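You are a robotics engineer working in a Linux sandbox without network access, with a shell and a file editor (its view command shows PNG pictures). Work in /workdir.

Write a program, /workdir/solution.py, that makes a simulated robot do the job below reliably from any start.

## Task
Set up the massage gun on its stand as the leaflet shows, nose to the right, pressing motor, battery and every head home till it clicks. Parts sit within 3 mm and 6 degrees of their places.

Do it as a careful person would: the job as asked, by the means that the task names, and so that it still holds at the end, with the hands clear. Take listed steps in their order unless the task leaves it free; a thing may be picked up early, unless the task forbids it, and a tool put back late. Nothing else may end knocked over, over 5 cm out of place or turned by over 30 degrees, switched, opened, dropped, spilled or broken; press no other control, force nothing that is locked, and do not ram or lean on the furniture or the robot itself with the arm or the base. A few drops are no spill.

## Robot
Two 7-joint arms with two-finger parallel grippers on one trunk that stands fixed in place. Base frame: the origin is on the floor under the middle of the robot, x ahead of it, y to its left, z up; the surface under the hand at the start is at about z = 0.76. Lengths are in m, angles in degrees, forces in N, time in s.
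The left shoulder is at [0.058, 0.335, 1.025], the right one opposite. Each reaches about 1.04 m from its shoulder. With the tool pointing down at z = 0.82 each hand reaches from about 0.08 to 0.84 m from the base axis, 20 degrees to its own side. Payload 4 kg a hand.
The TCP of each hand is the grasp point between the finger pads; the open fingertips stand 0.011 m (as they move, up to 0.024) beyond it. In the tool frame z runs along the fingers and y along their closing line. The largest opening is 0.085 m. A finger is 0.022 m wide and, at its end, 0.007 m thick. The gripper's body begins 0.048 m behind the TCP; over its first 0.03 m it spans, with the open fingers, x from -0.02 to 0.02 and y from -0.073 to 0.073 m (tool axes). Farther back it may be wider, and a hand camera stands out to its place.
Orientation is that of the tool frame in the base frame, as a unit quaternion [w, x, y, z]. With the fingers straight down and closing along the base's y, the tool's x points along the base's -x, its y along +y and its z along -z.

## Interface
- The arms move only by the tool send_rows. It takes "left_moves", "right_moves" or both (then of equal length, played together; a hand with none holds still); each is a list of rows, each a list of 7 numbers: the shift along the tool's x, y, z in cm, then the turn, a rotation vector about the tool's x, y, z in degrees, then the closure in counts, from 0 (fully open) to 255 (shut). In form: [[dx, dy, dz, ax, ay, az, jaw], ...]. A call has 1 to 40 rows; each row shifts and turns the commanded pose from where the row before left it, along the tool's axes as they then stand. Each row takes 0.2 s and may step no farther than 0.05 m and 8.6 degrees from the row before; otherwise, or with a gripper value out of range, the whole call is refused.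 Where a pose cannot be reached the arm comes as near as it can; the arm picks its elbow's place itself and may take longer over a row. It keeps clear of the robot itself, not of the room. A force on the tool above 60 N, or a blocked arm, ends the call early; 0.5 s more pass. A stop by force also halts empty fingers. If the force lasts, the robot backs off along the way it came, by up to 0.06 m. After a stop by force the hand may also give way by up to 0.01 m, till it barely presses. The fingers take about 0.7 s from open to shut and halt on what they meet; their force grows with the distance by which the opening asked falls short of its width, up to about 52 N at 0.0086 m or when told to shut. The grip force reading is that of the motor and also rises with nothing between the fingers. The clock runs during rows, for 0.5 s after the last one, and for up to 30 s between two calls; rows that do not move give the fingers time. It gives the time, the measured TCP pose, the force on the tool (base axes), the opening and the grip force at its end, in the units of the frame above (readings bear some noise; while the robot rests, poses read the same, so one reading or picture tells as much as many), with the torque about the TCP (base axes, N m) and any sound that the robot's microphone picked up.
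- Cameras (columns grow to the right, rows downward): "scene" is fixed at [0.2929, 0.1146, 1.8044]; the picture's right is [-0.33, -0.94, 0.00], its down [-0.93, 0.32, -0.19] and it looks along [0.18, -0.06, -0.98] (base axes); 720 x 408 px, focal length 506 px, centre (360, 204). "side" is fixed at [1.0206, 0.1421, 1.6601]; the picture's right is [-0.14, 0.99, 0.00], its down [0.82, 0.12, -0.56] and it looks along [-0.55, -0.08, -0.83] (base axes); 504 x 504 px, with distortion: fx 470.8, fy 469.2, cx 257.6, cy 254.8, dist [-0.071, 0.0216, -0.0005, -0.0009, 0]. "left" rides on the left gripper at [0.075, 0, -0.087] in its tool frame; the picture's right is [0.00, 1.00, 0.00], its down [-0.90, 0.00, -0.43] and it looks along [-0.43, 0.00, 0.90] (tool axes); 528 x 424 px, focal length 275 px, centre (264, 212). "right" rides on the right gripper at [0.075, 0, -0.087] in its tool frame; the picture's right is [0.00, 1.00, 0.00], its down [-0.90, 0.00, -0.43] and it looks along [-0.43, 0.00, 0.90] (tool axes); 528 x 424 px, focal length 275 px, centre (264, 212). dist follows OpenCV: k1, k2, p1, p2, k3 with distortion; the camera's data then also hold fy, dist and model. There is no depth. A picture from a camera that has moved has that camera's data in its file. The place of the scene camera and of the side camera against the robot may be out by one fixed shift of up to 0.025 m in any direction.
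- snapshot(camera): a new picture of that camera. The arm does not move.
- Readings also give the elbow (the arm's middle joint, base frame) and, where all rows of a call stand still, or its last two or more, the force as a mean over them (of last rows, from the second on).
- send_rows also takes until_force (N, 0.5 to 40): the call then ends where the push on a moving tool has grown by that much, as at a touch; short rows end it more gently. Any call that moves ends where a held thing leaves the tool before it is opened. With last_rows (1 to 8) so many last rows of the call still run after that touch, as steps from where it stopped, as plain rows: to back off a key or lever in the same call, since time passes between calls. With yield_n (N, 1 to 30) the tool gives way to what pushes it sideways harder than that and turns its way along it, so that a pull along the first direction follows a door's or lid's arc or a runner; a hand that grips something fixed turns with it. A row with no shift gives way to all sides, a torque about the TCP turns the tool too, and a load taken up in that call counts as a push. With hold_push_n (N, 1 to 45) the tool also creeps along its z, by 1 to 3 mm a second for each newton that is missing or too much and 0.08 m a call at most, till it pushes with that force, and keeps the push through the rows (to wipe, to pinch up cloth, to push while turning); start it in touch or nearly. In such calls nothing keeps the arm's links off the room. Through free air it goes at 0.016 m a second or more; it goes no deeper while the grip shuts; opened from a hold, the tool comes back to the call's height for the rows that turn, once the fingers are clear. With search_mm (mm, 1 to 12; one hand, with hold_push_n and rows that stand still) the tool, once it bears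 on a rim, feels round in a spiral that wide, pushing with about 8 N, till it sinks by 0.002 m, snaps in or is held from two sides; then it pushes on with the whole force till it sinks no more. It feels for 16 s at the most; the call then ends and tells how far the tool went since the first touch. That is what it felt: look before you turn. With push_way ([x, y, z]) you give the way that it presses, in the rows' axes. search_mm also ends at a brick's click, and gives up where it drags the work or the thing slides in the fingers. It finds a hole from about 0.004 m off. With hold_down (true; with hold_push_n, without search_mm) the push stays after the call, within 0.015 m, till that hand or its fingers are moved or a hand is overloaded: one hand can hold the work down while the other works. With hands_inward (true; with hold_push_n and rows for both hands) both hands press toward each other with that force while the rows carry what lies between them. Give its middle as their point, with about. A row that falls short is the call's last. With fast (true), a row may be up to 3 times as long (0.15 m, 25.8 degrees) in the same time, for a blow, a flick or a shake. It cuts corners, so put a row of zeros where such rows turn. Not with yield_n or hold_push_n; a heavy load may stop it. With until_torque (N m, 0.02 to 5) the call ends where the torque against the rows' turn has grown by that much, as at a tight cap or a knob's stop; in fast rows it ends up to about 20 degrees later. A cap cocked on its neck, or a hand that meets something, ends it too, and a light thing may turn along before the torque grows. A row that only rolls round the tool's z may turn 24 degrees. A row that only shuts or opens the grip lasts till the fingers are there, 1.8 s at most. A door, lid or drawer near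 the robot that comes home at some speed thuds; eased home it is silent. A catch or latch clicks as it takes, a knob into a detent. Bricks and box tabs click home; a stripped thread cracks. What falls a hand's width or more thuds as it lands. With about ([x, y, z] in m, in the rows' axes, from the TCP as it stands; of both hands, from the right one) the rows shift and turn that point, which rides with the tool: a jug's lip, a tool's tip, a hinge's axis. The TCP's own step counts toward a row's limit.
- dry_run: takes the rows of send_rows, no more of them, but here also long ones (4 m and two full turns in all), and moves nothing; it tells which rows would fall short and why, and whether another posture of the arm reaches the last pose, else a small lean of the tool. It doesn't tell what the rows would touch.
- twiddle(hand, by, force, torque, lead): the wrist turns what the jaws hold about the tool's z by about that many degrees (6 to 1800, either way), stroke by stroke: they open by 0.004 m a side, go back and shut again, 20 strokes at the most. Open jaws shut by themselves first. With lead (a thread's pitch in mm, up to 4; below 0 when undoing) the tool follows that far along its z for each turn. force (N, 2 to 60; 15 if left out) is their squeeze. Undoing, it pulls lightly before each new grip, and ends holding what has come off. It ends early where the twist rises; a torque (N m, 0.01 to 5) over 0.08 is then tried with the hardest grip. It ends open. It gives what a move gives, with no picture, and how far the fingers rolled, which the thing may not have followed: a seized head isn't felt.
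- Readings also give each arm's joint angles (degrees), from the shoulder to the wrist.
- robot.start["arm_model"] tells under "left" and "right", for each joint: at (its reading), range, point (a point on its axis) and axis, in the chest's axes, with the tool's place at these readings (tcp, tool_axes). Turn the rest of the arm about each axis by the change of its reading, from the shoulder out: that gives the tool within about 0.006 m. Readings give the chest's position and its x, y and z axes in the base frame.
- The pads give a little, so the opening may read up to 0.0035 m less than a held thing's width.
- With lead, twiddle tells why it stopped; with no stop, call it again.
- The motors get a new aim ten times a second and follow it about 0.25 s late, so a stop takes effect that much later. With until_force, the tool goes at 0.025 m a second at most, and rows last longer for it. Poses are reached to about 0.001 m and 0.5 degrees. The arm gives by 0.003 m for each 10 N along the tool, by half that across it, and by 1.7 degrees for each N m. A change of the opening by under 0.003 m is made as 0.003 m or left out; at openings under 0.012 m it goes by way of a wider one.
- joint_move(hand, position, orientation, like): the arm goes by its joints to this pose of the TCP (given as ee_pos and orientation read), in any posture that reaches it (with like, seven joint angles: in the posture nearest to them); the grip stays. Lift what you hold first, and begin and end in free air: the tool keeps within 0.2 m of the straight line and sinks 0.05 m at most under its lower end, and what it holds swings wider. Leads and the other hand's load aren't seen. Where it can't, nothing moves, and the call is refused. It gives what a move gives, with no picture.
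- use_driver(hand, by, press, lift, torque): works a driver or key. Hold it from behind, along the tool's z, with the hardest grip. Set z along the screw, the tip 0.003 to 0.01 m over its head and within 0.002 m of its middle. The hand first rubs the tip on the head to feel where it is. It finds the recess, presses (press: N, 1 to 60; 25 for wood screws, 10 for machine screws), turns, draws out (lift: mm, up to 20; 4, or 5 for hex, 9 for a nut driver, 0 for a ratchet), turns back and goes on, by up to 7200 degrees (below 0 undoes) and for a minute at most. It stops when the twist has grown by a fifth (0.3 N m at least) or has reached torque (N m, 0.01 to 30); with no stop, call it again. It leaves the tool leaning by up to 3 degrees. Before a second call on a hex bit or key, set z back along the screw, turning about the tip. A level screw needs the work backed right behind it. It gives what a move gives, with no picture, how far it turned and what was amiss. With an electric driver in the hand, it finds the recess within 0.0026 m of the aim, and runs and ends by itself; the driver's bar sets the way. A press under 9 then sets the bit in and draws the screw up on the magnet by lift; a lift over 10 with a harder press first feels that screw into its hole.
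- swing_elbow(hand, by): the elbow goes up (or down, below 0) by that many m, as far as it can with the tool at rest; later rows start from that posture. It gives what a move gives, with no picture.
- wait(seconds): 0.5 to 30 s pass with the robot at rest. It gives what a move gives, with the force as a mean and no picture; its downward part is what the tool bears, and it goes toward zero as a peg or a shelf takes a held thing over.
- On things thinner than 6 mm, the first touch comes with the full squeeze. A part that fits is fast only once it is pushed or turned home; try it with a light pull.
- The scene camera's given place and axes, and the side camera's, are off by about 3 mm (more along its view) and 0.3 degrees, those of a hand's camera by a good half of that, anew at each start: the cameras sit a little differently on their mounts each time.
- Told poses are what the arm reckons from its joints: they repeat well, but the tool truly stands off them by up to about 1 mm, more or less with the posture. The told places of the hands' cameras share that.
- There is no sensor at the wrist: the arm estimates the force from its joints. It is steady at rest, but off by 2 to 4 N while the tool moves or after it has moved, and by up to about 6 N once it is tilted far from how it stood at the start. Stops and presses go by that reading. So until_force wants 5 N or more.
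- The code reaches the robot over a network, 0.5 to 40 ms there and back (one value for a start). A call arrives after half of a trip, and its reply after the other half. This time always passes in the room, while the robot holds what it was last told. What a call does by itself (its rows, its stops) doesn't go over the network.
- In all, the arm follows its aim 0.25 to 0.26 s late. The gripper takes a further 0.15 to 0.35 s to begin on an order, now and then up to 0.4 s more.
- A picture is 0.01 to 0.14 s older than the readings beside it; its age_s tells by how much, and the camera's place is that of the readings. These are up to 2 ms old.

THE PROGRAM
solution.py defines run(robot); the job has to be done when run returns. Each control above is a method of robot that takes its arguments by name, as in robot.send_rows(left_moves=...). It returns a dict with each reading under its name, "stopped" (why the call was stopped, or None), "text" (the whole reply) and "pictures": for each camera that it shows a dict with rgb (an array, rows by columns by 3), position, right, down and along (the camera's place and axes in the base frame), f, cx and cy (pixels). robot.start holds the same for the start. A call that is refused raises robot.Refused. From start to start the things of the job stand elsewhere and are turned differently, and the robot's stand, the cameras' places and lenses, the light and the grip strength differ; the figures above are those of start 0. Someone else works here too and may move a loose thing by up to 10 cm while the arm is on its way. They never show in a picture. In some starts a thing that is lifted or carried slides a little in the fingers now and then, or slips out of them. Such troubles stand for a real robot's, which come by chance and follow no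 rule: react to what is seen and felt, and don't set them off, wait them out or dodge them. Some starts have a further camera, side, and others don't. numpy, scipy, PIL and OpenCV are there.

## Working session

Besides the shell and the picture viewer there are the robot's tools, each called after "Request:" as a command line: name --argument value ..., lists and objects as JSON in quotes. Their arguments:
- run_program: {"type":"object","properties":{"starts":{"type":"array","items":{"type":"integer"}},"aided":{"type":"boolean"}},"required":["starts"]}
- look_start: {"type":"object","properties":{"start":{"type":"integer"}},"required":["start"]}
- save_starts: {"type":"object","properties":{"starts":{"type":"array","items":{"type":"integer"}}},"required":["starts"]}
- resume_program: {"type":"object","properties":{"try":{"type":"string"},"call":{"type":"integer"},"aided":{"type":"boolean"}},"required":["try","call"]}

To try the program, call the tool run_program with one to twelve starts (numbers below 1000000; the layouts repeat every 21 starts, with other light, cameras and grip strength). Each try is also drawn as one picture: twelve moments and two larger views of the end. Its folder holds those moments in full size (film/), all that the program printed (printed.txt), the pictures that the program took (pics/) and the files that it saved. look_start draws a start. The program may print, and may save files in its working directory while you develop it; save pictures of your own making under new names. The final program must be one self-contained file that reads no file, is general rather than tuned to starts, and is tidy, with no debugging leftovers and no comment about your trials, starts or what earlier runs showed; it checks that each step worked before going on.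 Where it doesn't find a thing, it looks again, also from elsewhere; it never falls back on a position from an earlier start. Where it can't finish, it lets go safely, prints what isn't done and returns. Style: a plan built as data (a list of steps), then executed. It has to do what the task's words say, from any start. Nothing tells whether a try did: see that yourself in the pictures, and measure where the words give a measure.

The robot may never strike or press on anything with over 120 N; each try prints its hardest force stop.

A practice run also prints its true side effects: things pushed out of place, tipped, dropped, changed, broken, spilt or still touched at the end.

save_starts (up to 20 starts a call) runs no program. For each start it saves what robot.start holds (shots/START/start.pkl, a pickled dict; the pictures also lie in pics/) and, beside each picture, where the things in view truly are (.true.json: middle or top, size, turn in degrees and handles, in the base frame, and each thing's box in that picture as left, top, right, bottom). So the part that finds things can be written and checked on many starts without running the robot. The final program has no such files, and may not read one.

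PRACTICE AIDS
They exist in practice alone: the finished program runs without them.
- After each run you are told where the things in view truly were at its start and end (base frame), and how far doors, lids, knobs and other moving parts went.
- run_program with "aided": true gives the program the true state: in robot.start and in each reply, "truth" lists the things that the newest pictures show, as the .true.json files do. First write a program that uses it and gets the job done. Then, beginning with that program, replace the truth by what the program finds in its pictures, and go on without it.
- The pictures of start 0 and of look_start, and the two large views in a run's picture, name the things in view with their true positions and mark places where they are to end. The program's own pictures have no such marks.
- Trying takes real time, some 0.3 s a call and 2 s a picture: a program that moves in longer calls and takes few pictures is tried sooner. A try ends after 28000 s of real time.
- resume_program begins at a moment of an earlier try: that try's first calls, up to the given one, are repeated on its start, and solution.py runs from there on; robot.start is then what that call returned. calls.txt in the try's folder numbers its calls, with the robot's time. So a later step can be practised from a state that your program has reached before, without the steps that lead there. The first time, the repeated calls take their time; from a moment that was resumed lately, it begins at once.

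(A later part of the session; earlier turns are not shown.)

View /workdir/v/a.png

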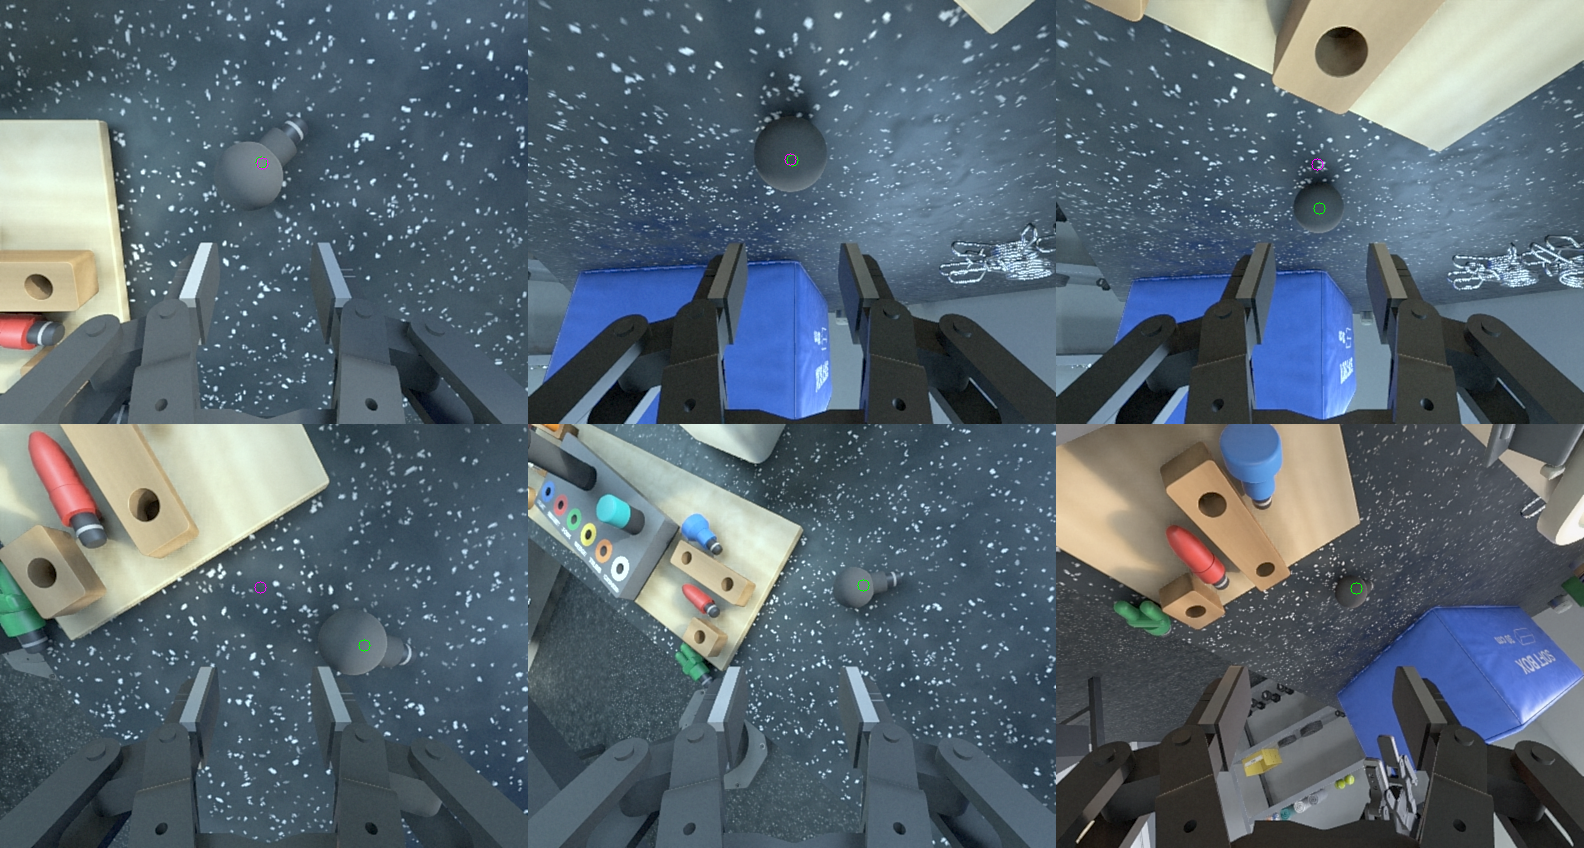

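```bash
cd /workdir; sed -n '1,/^def find_edges/p' src/c_vision.py
```

```text
# ---------------------------------------------------------------- seeing

# Each paint's hue and its spread in degrees, then its ranges of saturation and of value.
PAINTS = {
    "blue": (218, 16, 0.37, 2, 0.18, 2), "red": (1, 11, 0.38, 2, 0.18, 2),
    "green": (140, 22, 0.3, 2, 0.13, 2), "yellow": (49, 12, 0.45, 2, 0.25, 2),
    "orange": (23, 9, 0.56, 2, 0.25, 2), "teal": (181, 17, 0.3, 2, 0.13, 2),
    "wood": (36, 18, 0.15, 0.7, 0.16, 2),
    "cream": (0, 200, -1, 0.36, 0.33, 2), "white": (0, 200, -1, 0.17, 0.42, 2),
    "silver": (0, 200, -1, 0.2, 0.24, 2), "grey": (0, 200, -1, 0.2, 0.1, 0.8),
    "steel": (0, 200, -1, 0.27, 0.06, 2), "black": (0, 200, -1, 0.4, -1, 0.37),
}
DULL = ("black", "grey", "silver", "steel")
BRIGHT = ("white", "silver", "steel", "cream")
LOOK_ALIKES = {"white": BRIGHT, "silver": BRIGHT, "cream": BRIGHT + ("grey", "wood")}
STAND_TINT = (0.95, 0.99, 1.06)
SLACK = 0.13
SHADE = 0.005


def likeness(rgb, paint, slack=0.0):
    """How well, from 0 to 1, colours go with a paint; slack allows for glare and shade."""
    hue, saturation, value = np.moveaxis(cv2.cvtColor(np.ascontiguousarray(rgb), cv2.COLOR_RGB2HSV), -1, 0)
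    middle, spread, dullest, fullest, darkest, brightest = PAINTS[paint]
    margins = [(spread - np.abs((hue - middle + 180) % 360 - 180)) / 10,
               (saturation - dullest) / 0.14, (fullest - saturation * np.minimum(1, value / 0.2)) / 0.14,
               (value - darkest * (1 - 2.5 * slack)) / 0.12, (brightest + slack - value) / 0.16]
    if paint == "cream":
        margins.append(((rgb[..., :2].mean(-1) - rgb[..., 2]) / (value + 0.01) + 0.035) / 0.04)
    return np.clip(0.5 + np.min(margins, axis=0), 0, 1)


class Lens:
    """What has been learnt about a hand's camera: how it sits and its colour cast."""

    def __init__(self):
        self.mount = np.eye(4)
        self.gains = np.ones(3, np.float32)


class View:
    """A picture, the pose of its camera and the parts of the robot that may be in it."""

    def __init__(self, picture, lens, robot_parts):
        axes = np.column_stack([picture["right"], picture["down"], picture["along"]])
        self.told = pose_of(Rotation.from_matrix(axes).as_matrix(), picture["position"])
        self.lens, self.robot_parts = lens, robot_parts
        self.error = np.eye(4)
        self.rgb = np.asarray(picture["rgb"], np.float32) / 255
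        self.size = np.array(self.rgb.shape[1::-1])
        self.focal = picture["f"]
        self.middle = np.array([picture["cx"], picture["cy"]]) - 0.5

    @property
    def pose(self):
        return self.told @ self.lens.mount @ self.error

    @property
    def eye(self):
        return self.pose[:3, 3]

    def as_told(self, pose):
        """A pose as the arm that carries this camera reckons it."""
        return self.told @ self.lens.mount @ inverse(self.pose) @ pose

    def project(self, points):
        local = moved(inverse(self.pose), points)
        return local[..., :2] / np.maximum(local[..., 2:], 1e-3) * self.focal + self.middle

    def inside(self, pixels, border=3):
        return ((pixels > border) & (pixels < self.size - 1 - border)).all(-1)

    def rays(self, pixels):
        return unit(np.c_[(pixels - self.middle) / self.focal, np.ones(len(pixels))]) @ self.pose[:3, :3].T

    def colours(self, pixels):
        pixels = np.clip(pixels, -9, 9999).astype(np.float32)
        return cv2.remap(self.rgb, pixels, None, cv2.INTER_LINEAR, borderMode=cv2.BORDER_REPLICATE) * self.lens.gains

    def mask(self, solids, pose, grow=0):
        """Where in the picture some pieces lie."""
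        mask = np.zeros(self.rgb.shape[:2], np.uint8)
        for solid in solids:
            points = moved(pose, solid.points)
            points = points[(points - self.eye) @ self.pose[:3, 2] > 0.02]
            if len(points) > 2:
                cv2.fillConvexPoly(mask, cv2.convexHull(self.project(points).round().astype(np.int32)), 1)
        return cv2.dilate(mask, np.ones((2 * grow + 1,) * 2, np.uint8)) > 0

    def overhead(self, image, points):
        """An image that goes with the picture, read at a grid of points; NaN where they are unseen."""
        image = image.astype(np.float32)
        for body in self.robot_parts:
            image[self.mask(body.solids, body.pose, 3)] = np.nan
        pixels = np.clip(self.project(points), -9, 9999).astype(np.float32)
        return cv2.remap(image, pixels, None, cv2.INTER_LINEAR, borderValue=(np.nan,) * 3)


def first_hits(bodies, eye, rays):
    """For each ray: how far off the first piece is, and that piece."""
    depths, pieces = [np.full((1, len(rays)), 9.0)], [None]
    for body in bodies:
        towards = body.centre() - eye
        if (towards @ towards - (rays @ towards) ** 2).min() < np.sum((body.high - body.middle) ** 2):
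            depths.append(body.entries(eye, rays))
            pieces += body.solids
    depths = np.vstack(depths)
    return depths.min(0), np.array(pieces)[depths.argmin(0)]


def outline(body, view, others):
    """Points on the visible borders of a body's paints: places, normals in the picture, paints within and beyond.

    Borders against the same paint, and those in the deep shade of a finger, are left out.
    """
    points, normals, owners = [], [], []
    for solid in body.solids:
        corners = moved(body.pose, solid.points)
        if solid.paint is None or ((corners - view.eye) @ view.pose[:3, 2]).min() < 0.01:
            continue
        pixels = view.project(corners)
        ring = cv2.convexHull(pixels.astype(np.float32), returnPoints=False)[:, 0]
        edges = np.roll(pixels[ring], -1, 0) - pixels[ring]
        lengths = np.linalg.norm(edges, axis=1) + 1e-9
        count = int(np.clip(lengths.sum() / 3, 10, 70))
        marks = np.interp((np.arange(count) + 0.5) / count * lengths.sum(),
                          np.r_[0, np.cumsum(lengths)], np.arange(len(ring) + 1))
        edge, share = marks.astype(int), (marks % 1)[:, None]
        points.append(corners[ring[edge]] * (1 - share) + corners[np.roll(ring, -1)[edge]] * share)
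        normals.append(edges[edge][:, ::-1] * [1, -1] / lengths[edge, None])
        owners += [solid] * count
    if not owners:
        return np.zeros((0, 3)), np.zeros((0, 2)), np.array([]), np.array([])
    points, normals, owners = np.vstack(points), np.vstack(normals), np.array(owners)
    pixels, count = view.project(points), len(points)
    rays = view.rays(np.vstack([pixels - 0.8 * normals, pixels + 1.5 * normals]))
    own_depths, own = first_hits([body], view.eye, rays)
    depths, foreign = first_hits([b for b in others + view.robot_parts if b.name != body.name], view.eye, rays)
    paints = np.array([solid.paint for solid in owners])
    beyond = np.array([solid and solid.paint for solid in np.where(own_depths < depths, own, foreign)[count:]])
    in_front = own_depths[:count] < np.minimum(depths[:count], depths[count:]) + 0.003
    lit = clearance([b for b in view.robot_parts if b.name == "hand"], points[:, None], 0.01) > SHADE
    keep = view.inside(pixels) & (own[:count] == owners) & (beyond != paints) & in_front & lit
    return points[keep], normals[keep], paints[keep], beyond[keep]


Edges = namedtuple("Edges", "points normals offsets weights evidence")


def find_edges(body, view, others, reach):
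```

```bash
cd /workdir; ls; wc -l src/*; ls runs | tail; ls keep | head -40; cat mk.sh; cat dev/sum.sh
```

```text
cam.py
dev
keep
mk.sh
pics
rect.py
runs
shots
solution.py
src
src_bak3
start0
tr.py
v
   200 src/a_geometry.py
   306 src/b_models.py
   416 src/c_vision.py
   284 src/d_rig.py
   288 src/e_grasp.py
   211 src/f_eyes.py
   403 src/g_job.py
  2108 total
014_start10
015_start10
016_start0
017_start0
018_start0
018_start10
018_start2
018_start4
018_start5
018_start8
018_start0
018_start10
018_start2
018_start4
018_start5
018_start8
W0.pkl
W1.pkl
W10.pkl
W2.pkl
W3.pkl
W4.pkl
W5.pkl
W6.pkl
W7.pkl
W8.pkl
W9.pkl
#!/bin/bash
# mk.sh [extra dev files...] : builds solution.py
cd /workdir
python3 - "$@" <<'P'
import sys,glob
parts=[open(f).read().rstrip('\n') for f in sorted(glob.glob('src/[a-z]_*.py'))]
s='\n\n\n'.join(parts)+'\n'
for f in sys.argv[1:]: s+=open(f).read()
open('solution.py','w').write(s)
compile(s,'solution.py','exec')
P
wc -l solution.py
#!/bin/bash
# sum.sh RUN : keeps the pictures and sums up the notes
cd /workdir
for d in runs/$1_start*; do
  [ -d $d/pics ] && { mkdir -p keep/$(basename $d); cp -rn $d/pics $d/film keep/$(basename $d)/ 2>/dev/null; }
  echo "== $(basename $d): $(grep DONE $d/notes.txt | sed 's/.*DONE //' | cut -c1-3 | tr '\n' ' ') $(tail -1 $d/calls.txt | cut -d' ' -f1-3) lead $(grep -c '] lead' $d/notes.txt) feel $(grep -c FEEL $d/notes.txt)"
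  grep -E '!!|Traceback|Error' $d/notes.txt | grep -v refused | sed 's/^\[[0-9]* [0-9]*s\] !! //' | sort | uniq -c | sort -rn | head -8 | tr '\n' ';' | tr -s ' '; echo
done
```

```bash
cd /workdir; cat src/g_job.py
```

```text
# ----------------------------------------------------------------- the job

ATTEMPTS = 9
TOLERANCE = (0.003, 6)
TOUCH_FORCE, PRESS_FORCES = 9, (20, 30, 40)
ARM_GIVE = 0.0012
PIN, PIN_DEPTH = fingertip(0) - 0.006, 6
PIN_LEANS = ((50, 18), (75, 20), (60, 9), (0, 10), (0, 0))
STAND_PLACE = (0, -24, BOARD_HEIGHT)


def deviation(pose, goal, part):
    """How far a part at a pose is from a goal, in m and in degrees."""
    error = inverse(nearest_alike(goal, part.at(pose))) @ pose
    return np.linalg.norm(moved(error, part.middle) - part.middle), np.degrees(np.linalg.norm(twist_of(error)[3:]))


class Job:
    """The steps of the plan, and the handling that they share."""

    def __init__(self, robot):
        self.rig = Rig(robot)
        self.eyes, self.world = Eyes(self.rig), self.rig.world
        self.failed_grips = []
        self.doubted = {}
        self.outdated = False

    # Taking and leaving things.

    def grasp(self, move, views):
        """Comes up to a part, makes sure that it is still there and closes on it."""
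        rig, side, part = self.rig, move.side, self.world[move.name]
        tool = part.pose @ move.grip
        rig.grip(side, move.opening)
        if not rig.travel(side, backed_off(tool, Z, move.run_up), [tool, shift(move.lift) @ tool],
                          clear_way=other(side) not in rig.loads):
            self.failed_grips.append(tool)
            raise Trouble(f"there is no way to the {part.name}")
        view = rig.picture(side)
        found = fit([settled(part)], [*views, view], self.eyes.others(part.name), FINE[2:])[0].body
        evidence = find_edges(found, view, self.eyes.others(part.name), 2 * MM).evidence
        if len(evidence) > 10 and evidence.mean() < 0 and not (
                part.name in self.doubted and apart(self.doubted[part.name], part) < 0.005):
            self.doubted[part.name] = part
            rig.nudge(side, 0.04 * Z, until_force=TOUCH_FORCE)
            raise Trouble(f"the {part.name} isn't where it was")
        self.eyes.update(found)
        tool = view.as_told(found.pose) @ move.grip
        rig.slide(side, backed_off(tool, Z, move.run_up))
        rig.slide(side, tool, 0.005, until_force=TOUCH_FORCE)
        there = np.linalg.norm(rig.tool(side)[:3, 3] - tool[:3, 3]) < 0.004
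        if not there or abs(rig.grip(side, 0) - move.width) > 0.006:
            self.failed_grips.append(tool)
            self.let_go(side, Z, move.opening)
            raise Trouble(f"the fingers missed the {part.name}")

    def take(self, move, views):
        rig, side = self.rig, move.side
        self.grasp(move, views)
        if not rig.nudge(side, move.lift, 0.005, until_force=25) and self.holds(side):
            self.failed_grips.append(rig.tool(side))
            rig.slide(side, self.world[move.name].pose @ move.grip, 0.005, until_force=TOUCH_FORCE)
            self.let_go(side, Z, move.opening)
            raise Trouble(f"the {move.name} doesn't come free")
        rig.loads[side] = self.world.pop(move.name).at(inverse(move.grip))
        self.expect_load(side)

    def shove(self, move):
        """Pushes a part aside with shut fingers."""
        rig, side, part = self.rig, move.side, self.world[move.name]
        rig.grip(side, 0)
        if not rig.travel(side, backed_off(move.tool, Z), [move.tool, shift(move.offset) @ move.tool]):
            raise Trouble(f"there is no way to the {part.name}")
        if rig.slide(side, move.tool, 0.005, until_force=TOUCH_FORCE):
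            rig.nudge(side, move.offset + 0.004 * unit(move.offset), 0.003, until_force=TOUCH_FORCE)
            self.world[part.name] = part.at(shift(move.offset) @ part.pose)
        rig.slide(side, backed_off(rig.tool(side), Z), 0.005, until_force=15)
        rig.grip(side, WIDEST / 2)

    def holds(self, side):
        self.rig.settle()
        return self.rig.width(side) > 0.008

    def expect_load(self, side):
        if not self.holds(side):
            raise Trouble(f"the {self.rig.loads[side].name} has slipped out of the fingers")

    def let_go(self, side, up, opening):
        """Opens the fingers and draws them back."""
        rig = self.rig
        rig.slide(side, rig.tool(side))
        rig.grip(side, opening)
        rig.slide(side, backed_off(rig.aims[side], up), 0.005, until_force=15)

    def release(self, side, up, extra):
        part = self.rig.load(side)
        self.let_go(side, up, self.rig.width(side) + extra)
        del self.rig.loads[side]
        self.world[part.name] = part

    def carry(self, side, goal, up):
        """Takes the held part to just short of a goal; gives the tool's pose at the goal, or None."""
        tool = Planner(self.rig, self.rig.load(side)).setting(side, goal, up)
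        if tool is None or not self.rig.travel(side, shift(BACK_OFF * up) @ tool, [tool]):
            return None
        self.expect_load(side)
        return tool

    def lay_down(self, side, first_choice=()):
        """Leaves the held part in the open."""
        planner = Planner(self.rig, self.rig.load(side))
        for rest in itertools.chain(first_choice, planner.rests(), planner.rests(makeshift=True)):
            tool = self.carry(side, rest, Z)
            if tool is not None:
                self.rig.slide(side, shift(0.012 * Z) @ tool, 0.005, until_force=TOUCH_FORCE)
                if not self.rig.now["stopped"]:
                    self.rig.slide(side, shift(-0.02 * Z) @ tool, 0.0015, until_force=6)
                self.expect_load(side)
                self.release(side, Z, 0.02)
                return
        raise Trouble(f"there is nowhere to leave the {self.rig.loads[side].name}")

    # Putting a part in its place.

    def watch(self, side, place):
        """Pictures of a held part over its socket, by its own hand and, if it finds a place, by the other."""
        rig, part = self.rig, self.rig.load(side)
        own = rig.picture(side)
        mouth = place @ shift(SOCKETS[part.name][1] * MM * Z)
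        rim = [0.015 * direction(azimuth, 0) + 0.002 * Z for azimuth in range(0, 360, 60)]
        points = np.vstack([moved(mouth, rim), moved(part.pose, rim), moved(part.pose, np.add(rim, 0.02 * Z))])
        lowered = rig.hand(side, shift(-BACK_OFF * place[:3, 2]) @ rig.tool(side))
        try:
            return [own, self.eyes.close_view(points, [other(side)], 0.2, self.eyes.others() + rig.limb(side)[:3] + [lowered],
                                              [own], lowest=15, keep_clear=[lowered, LITTER], clear_way=False)]
        except Trouble:
            return [own]

    def line_up(self, side, views):
        """Measures the held part and its socket; gives the tool's pose with the part home."""
        rig, part = self.rig, self.rig.load(side)
        held, quality = self.eyes.measure(side, views)
        if quality < 0:
            self.outdated = True
            raise Trouble(f"the {SOCKETS[part.name][0]} isn't where it was")
        seen = part.at(views[0].as_told(held.pose))
        rig.loads[side] = part.at(inverse(rig.tool(side)) @ seen.pose)
        distance, angle = deviation(seen.pose, part.pose, part)
        if distance > 0.005 or angle > 8:
            raise Trouble(f"the {part.name} has slid in the fingers")
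        return nearest_alike(views[0].as_told(place_of(part.name, self.world)), seen) @ inverse(rig.loads[side].pose)

    def steady(self, sides, hands=()):
        """Takes hold of the seated motor and points its nose the right way; gives the hand that holds it."""
        rig, motor = self.rig, self.world["motor"]
        move = Planner(rig, motor, besides=hands).best(motor.pose, Z, sides)
        if move is None:
            raise Trouble("there is no room to hold the motor")
        self.grasp(move._replace(lift=0 * Z), [])
        held = self.world["motor"].pose
        goal, pose = (frame(pose[:3, 2], self.world["stand"].pose[:3, 0], pose[:3, 3]) for pose in (held, motor.pose))
        rig.slide(move.side, goal @ inverse(held) @ rig.aims[move.side], until_force=15)
        self.eyes.update(motor.at(pose))
        return move.side

    def enter(self, side, home, up, depth):
        """Lowers the held part into its socket, feeling for it if it meets the rim; tells whether it is in."""
        rig = self.rig
        rig.slide(side, shift(-TOUCH_FORCE * ARM_GIVE * up) @ home, 0.002, until_force=TOUCH_FORCE)
        if self.short_of(side, home, up) > depth - 0.004:
            rig.feel(side, -up, 15)
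        return self.short_of(side, home, up) < depth - 0.004

    def short_of(self, side, home, up):
        return (self.rig.tool(side)[:3, 3] - home[:3, 3]) @ up

    def press(self, side, home, up, clicks, braces):
        """Pushes the held part ever harder till it clicks or, if it has no click, bottoms; tells whether it did.

        A hand that braces the work pushes back as far, since the arms give.
        """
        rig, name = self.rig, self.rig.loads[side].name
        line = inverse(frame(up, X + Y, rig.tool(side)[:3, 3]))

        def is_home():
            return abs(self.short_of(side, home, up)) < 0.003 if name == "handle" else rig.clicks > clicks

        for force in PRESS_FORCES[:1] if name == "handle" else PRESS_FORCES:
            if is_home() or np.linalg.norm(moved(line, rig.tool(side)[:3, 3])[:2]) > 0.007:
                break
            reach = max(0, self.short_of(side, home, up)) + force * ARM_GIVE + 0.004
            rig.push({side: -reach * up, **dict.fromkeys(braces, reach * up)}, force)
        return is_home()

    def insert(self, side):
        """Puts the held part in its place and lets go of it."""
        rig, name = self.rig, self.rig.loads[side].name
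        place, depth = place_of(name, self.world), SOCKETS[name][1] * MM
        up = place[:3, 2]
        if self.carry(side, place, up) is None:
            self.lay_down(side)
            raise Trouble(f"the {name} can't be put in as it is held")
        views = self.watch(side, place)
        home, clicks, braces = self.line_up(side, views), rig.clicks, []
        try:
            rig.slide(side, shift((depth + 0.009) * up) @ home, 0.005, until_force=TOUCH_FORCE)
            home = self.line_up(side, [rig.picture(camera) for camera in (side, other(side))[:len(views)]])
            if name == "ball":
                before = self.world["motor"].pose
                braces.append(self.steady([other(side)], [rig.hand(side, home), rig.hand(side)]))
                home = self.world["motor"].pose @ inverse(before) @ home
            up = place_of(name, self.world)[:3, 2]
            rig.slide(side, shift((depth + 0.005) * up) @ home)
            if not self.enter(side, home, up, depth):
                raise Trouble(f"the {name} doesn't find its way in")
            if not self.press(side, home, up, clicks, braces):
                raise Trouble(f"the {name} doesn't go home")
            self.release(side, up, RELEASE)
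        except Trouble:
            rig.slide(side, shift(BACK_OFF * up) @ home, 0.005, until_force=20)
            if self.short_of(side, home, up) < depth - 0.004 and self.holds(side):
                self.release(side, up, RELEASE)
            raise
        finally:
            for brace in braces:
                self.let_go(brace, Z, WIDEST)
        self.eyes.seated.append(name)
        self.eyes.update(self.world[name].at(nearest_alike(place_of(name, self.world), self.world[name])))

    def advance(self, name):
        """One move towards getting a part home."""
        for side, load in list(self.rig.loads.items()):
            if load.name == name:
                return self.insert(side)
            self.lay_down(side)
        views = self.eyes.inspect(name)
        sides = SIDES if name != "ball" else ["right" if self.world["motor"].pose[1, 0] < 0 else "left"]
        move, direct = next_move(self.rig, name, sides, self.eyes.loose(), self.failed_grips)
        if move is None:
            raise Trouble(f"no grasp gets at the {name}")
        if isinstance(move, Shove):
            return self.shove(move)
        self.take(move, views if move.name == name else self.eyes.inspect(move.name))
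        return self.insert(move.side) if direct else self.lay_down(move.side, [move.goal])

    def recover(self):
        for side in list(self.rig.loads):
            if not self.holds(side):
                self.eyes.forget(self.rig.load(side))
                del self.rig.loads[side]
                self.rig.grip(side, WIDEST / 2)
        if self.outdated:
            self.outdated = False
            self.eyes.survey()

    # Turning the stand, with the shut fingers of both hands as pins in its two wells.

    def sweep(self, goal):
        """Poses by which the stand turns to a goal with most room around it."""
        stand, board = self.world["stand"], self.world["board"]
        bodies = self.rig.things(("stand", "board"))[1:] + [Body("holders", board.solids[1:], board.pose)]
        edge = stand.solids[0].skin(0.012)
        shares = np.linspace(0, 1, 61)
        turned = between(pose_of(stand.pose[:3, :3], 0), pose_of(goal[:3, :3], 0), shares)
        best, most = None, 0.003
        for u, v in itertools.product((0, -12, 12), (0, -12, 12, -24, -36, -48)):
            bulge = np.sqrt(np.abs(np.sin(np.pi * shares)))[:, None] * (board.pose[:3, :3] @ [u * MM, v * MM, 0])
            poses = turned.copy()
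            poses[:, :3, 3] = np.linspace(stand.pose[:3, 3], goal[:3, 3], len(shares)) + bulge
            room = clearance(bodies, moved(poses[4:], edge)).min() - 0.05 * np.hypot(u, v) * MM
            if room > most and moved(inverse(board.pose), poses[:, :3, 3])[:, 1].min() > -0.07:
                best, most = poses, room
        if best is None:
            raise Trouble("there is no room to turn the stand")
        return best

    def pin_paths(self, side, track):
        """Ways to lead shut fingers along a track: the tool's poses, and the arm's postures at some of them."""
        rig, sign = self.rig, 1 if side == "left" else -1
        for (inward, lean), outward in itertools.product(PIN_LEANS, (90, 60, 120, 30, 150, 0, 180)):
            attitude = frame(direction(-inward * sign, lean - 90), direction(outward * sign, 0), 0) @ shift(-PIN * Z)
            path = np.array([shift(point) @ attitude for point in track])
            if hand_clearance(rig.things(["stand"]), path, 0).min() > 0.008:
                for posture in itertools.islice(rig.reaches(side, shift(BACK_OFF * Z) @ path[0], path[::7]), 1):
                    yield path, [rig.arms[side].solve(tool, posture) for tool in path[::7]]

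    def poise(self, wells):
        """Takes the hands to above the wells; gives paths for them along as much of the wells' way as has room."""
        rig = self.rig
        for side in SIDES:
            rig.park(side)
            rig.grip(side, 0)
        for share in (1, 0.6, 0.3):
            tracks = wells[np.linspace(0, share * (len(wells) - 1), 36).round().astype(int)].swapaxes(0, 1)
            for (left, lefts), (right, rights) in itertools.product(*map(self.pin_paths, SIDES, tracks)):
                paths = dict(zip(SIDES, (left, right)))
                if all(rig.room("right", b[None], rig.limb("left", a), 0.04)[0] > 0.03 for a, b in zip(lefts, rights)):
                    if not all(rig.travel(side, shift(BACK_OFF * Z) @ path[0], path[::7], clear_way=False)
                               for side, path in paths.items()):
                        break
                    return paths
        raise Trouble("there is no way to the stand's wells")

    def swivel(self, goal):
        """Turns the stand towards a goal, as far as that goes without crossing the hands; gives about its pose."""
        rig, poses = self.rig, self.sweep(goal)
        wells = moved(poses, [(x * MM, y * MM, (STAND_HEIGHT - PIN_DEPTH) * MM) for x, y, _ in WELLS.values()])
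        wells = wells[:, np.argsort(-wells[len(poses) // 4, :, 1])]
        crossed = (wells[:, 0, 1] - wells[:, 1, 1] < -0.02) & (np.arange(len(poses)) > len(poses) // 4)
        paths = self.poise(wells[:crossed.argmax()] if crossed.any() else wells)
        try:
            for side, path in paths.items():
                rig.slide(side, path[0], 0.005, until_force=12)
                if self.short_of(side, path[0], Z) > 0.005:
                    raise Trouble("the fingers missed the stand's wells")
            rig.follow(paths)
        finally:
            for side in SIDES:
                rig.slide(side, rig.tool(side))
                rig.nudge(side, BACK_OFF * Z, 0.005)
                rig.grip(side, WIDEST / 2)
        tips = [moved(rig.tool(side), PIN * Z) - BACK_OFF * Z for side in SIDES]
        return poses[np.linalg.norm(wells - tips, axis=-1).sum(-1).argmin()]

    # The steps.

    def survey(self, _):
        self.eyes.survey()

    def face(self, _):
        """Turns the stand round if it stands so that the gun's nose wouldn't point to the right."""
        if angle_between(self.world["stand"].pose[:3, 0], -Y) < 20:
            return
        goal = self.world["board"].pose @ shift(np.array(STAND_PLACE) * MM)
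        for _ in range(5):
            try:
                self.eyes.follow_stand(self.swivel(goal))
            except Trouble:
                self.eyes.survey()
            if angle_between(self.world["stand"].pose[:3, 0], -Y) < 10:
                return
        raise Trouble("it still stands askew")

    def install(self, name):
        """Gets a part home, and first what takes it if that has come adrift."""
        self.failed_grips.clear()
        trouble = "it took too many moves"
        for _ in range(ATTEMPTS):
            if name in self.eyes.seated:
                return
            if SOCKETS[name][0] not in ["stand", *self.eyes.seated]:
                self.install(SOCKETS[name][0])
            try:
                self.advance(name)
            except Trouble as latest:
                trouble = str(latest)
                self.recover()
        if name not in self.eyes.seated:
            raise Trouble(trouble)

    def mend(self, _):
        """Looks the set over, puts back what has come out and points the nose again if it has turned."""
        self.eyes.look_over()
        for name in PARTS:
            self.install(name)
        if angle_between(self.world["motor"].pose[:3, 0], self.world["stand"].pose[:3, 0]) > 3:
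            self.let_go(self.steady(SIDES), Z, WIDEST)
            self.eyes.look_over()

    def withdraw(self, _):
        for side in list(self.rig.loads):
            self.lay_down(side)
        for side in SIDES:
            self.rig.park(side)

    def check(self, _):
        amiss = [name for name in PARTS if name not in self.eyes.seated or np.greater(
            deviation(self.world[name].pose, place_of(name, self.world), self.world[name]), TOLERANCE).any()]
        if amiss:
            raise Trouble("out of place: " + ", ".join(amiss))


PLAN = [
    ("survey", "table"),
    ("face", "stand"),
    ("install", "battery"),
    ("install", "handle"),
    ("install", "motor"),
    ("install", "ball"),
    *(("install", head) for head in ("fork", "wedge", "thumb", "cushion", "bullet", "flat")),
    ("mend", "set"),
    ("withdraw", "hands"),
    ("check", "set"),
]


def run(robot):
    job = Job(robot)
    for action, thing in PLAN:
        try:
            getattr(job, action)(thing)
        except Exception as trouble:
            print(f"Not done: {action} the {thing} ({trouble}).")
```

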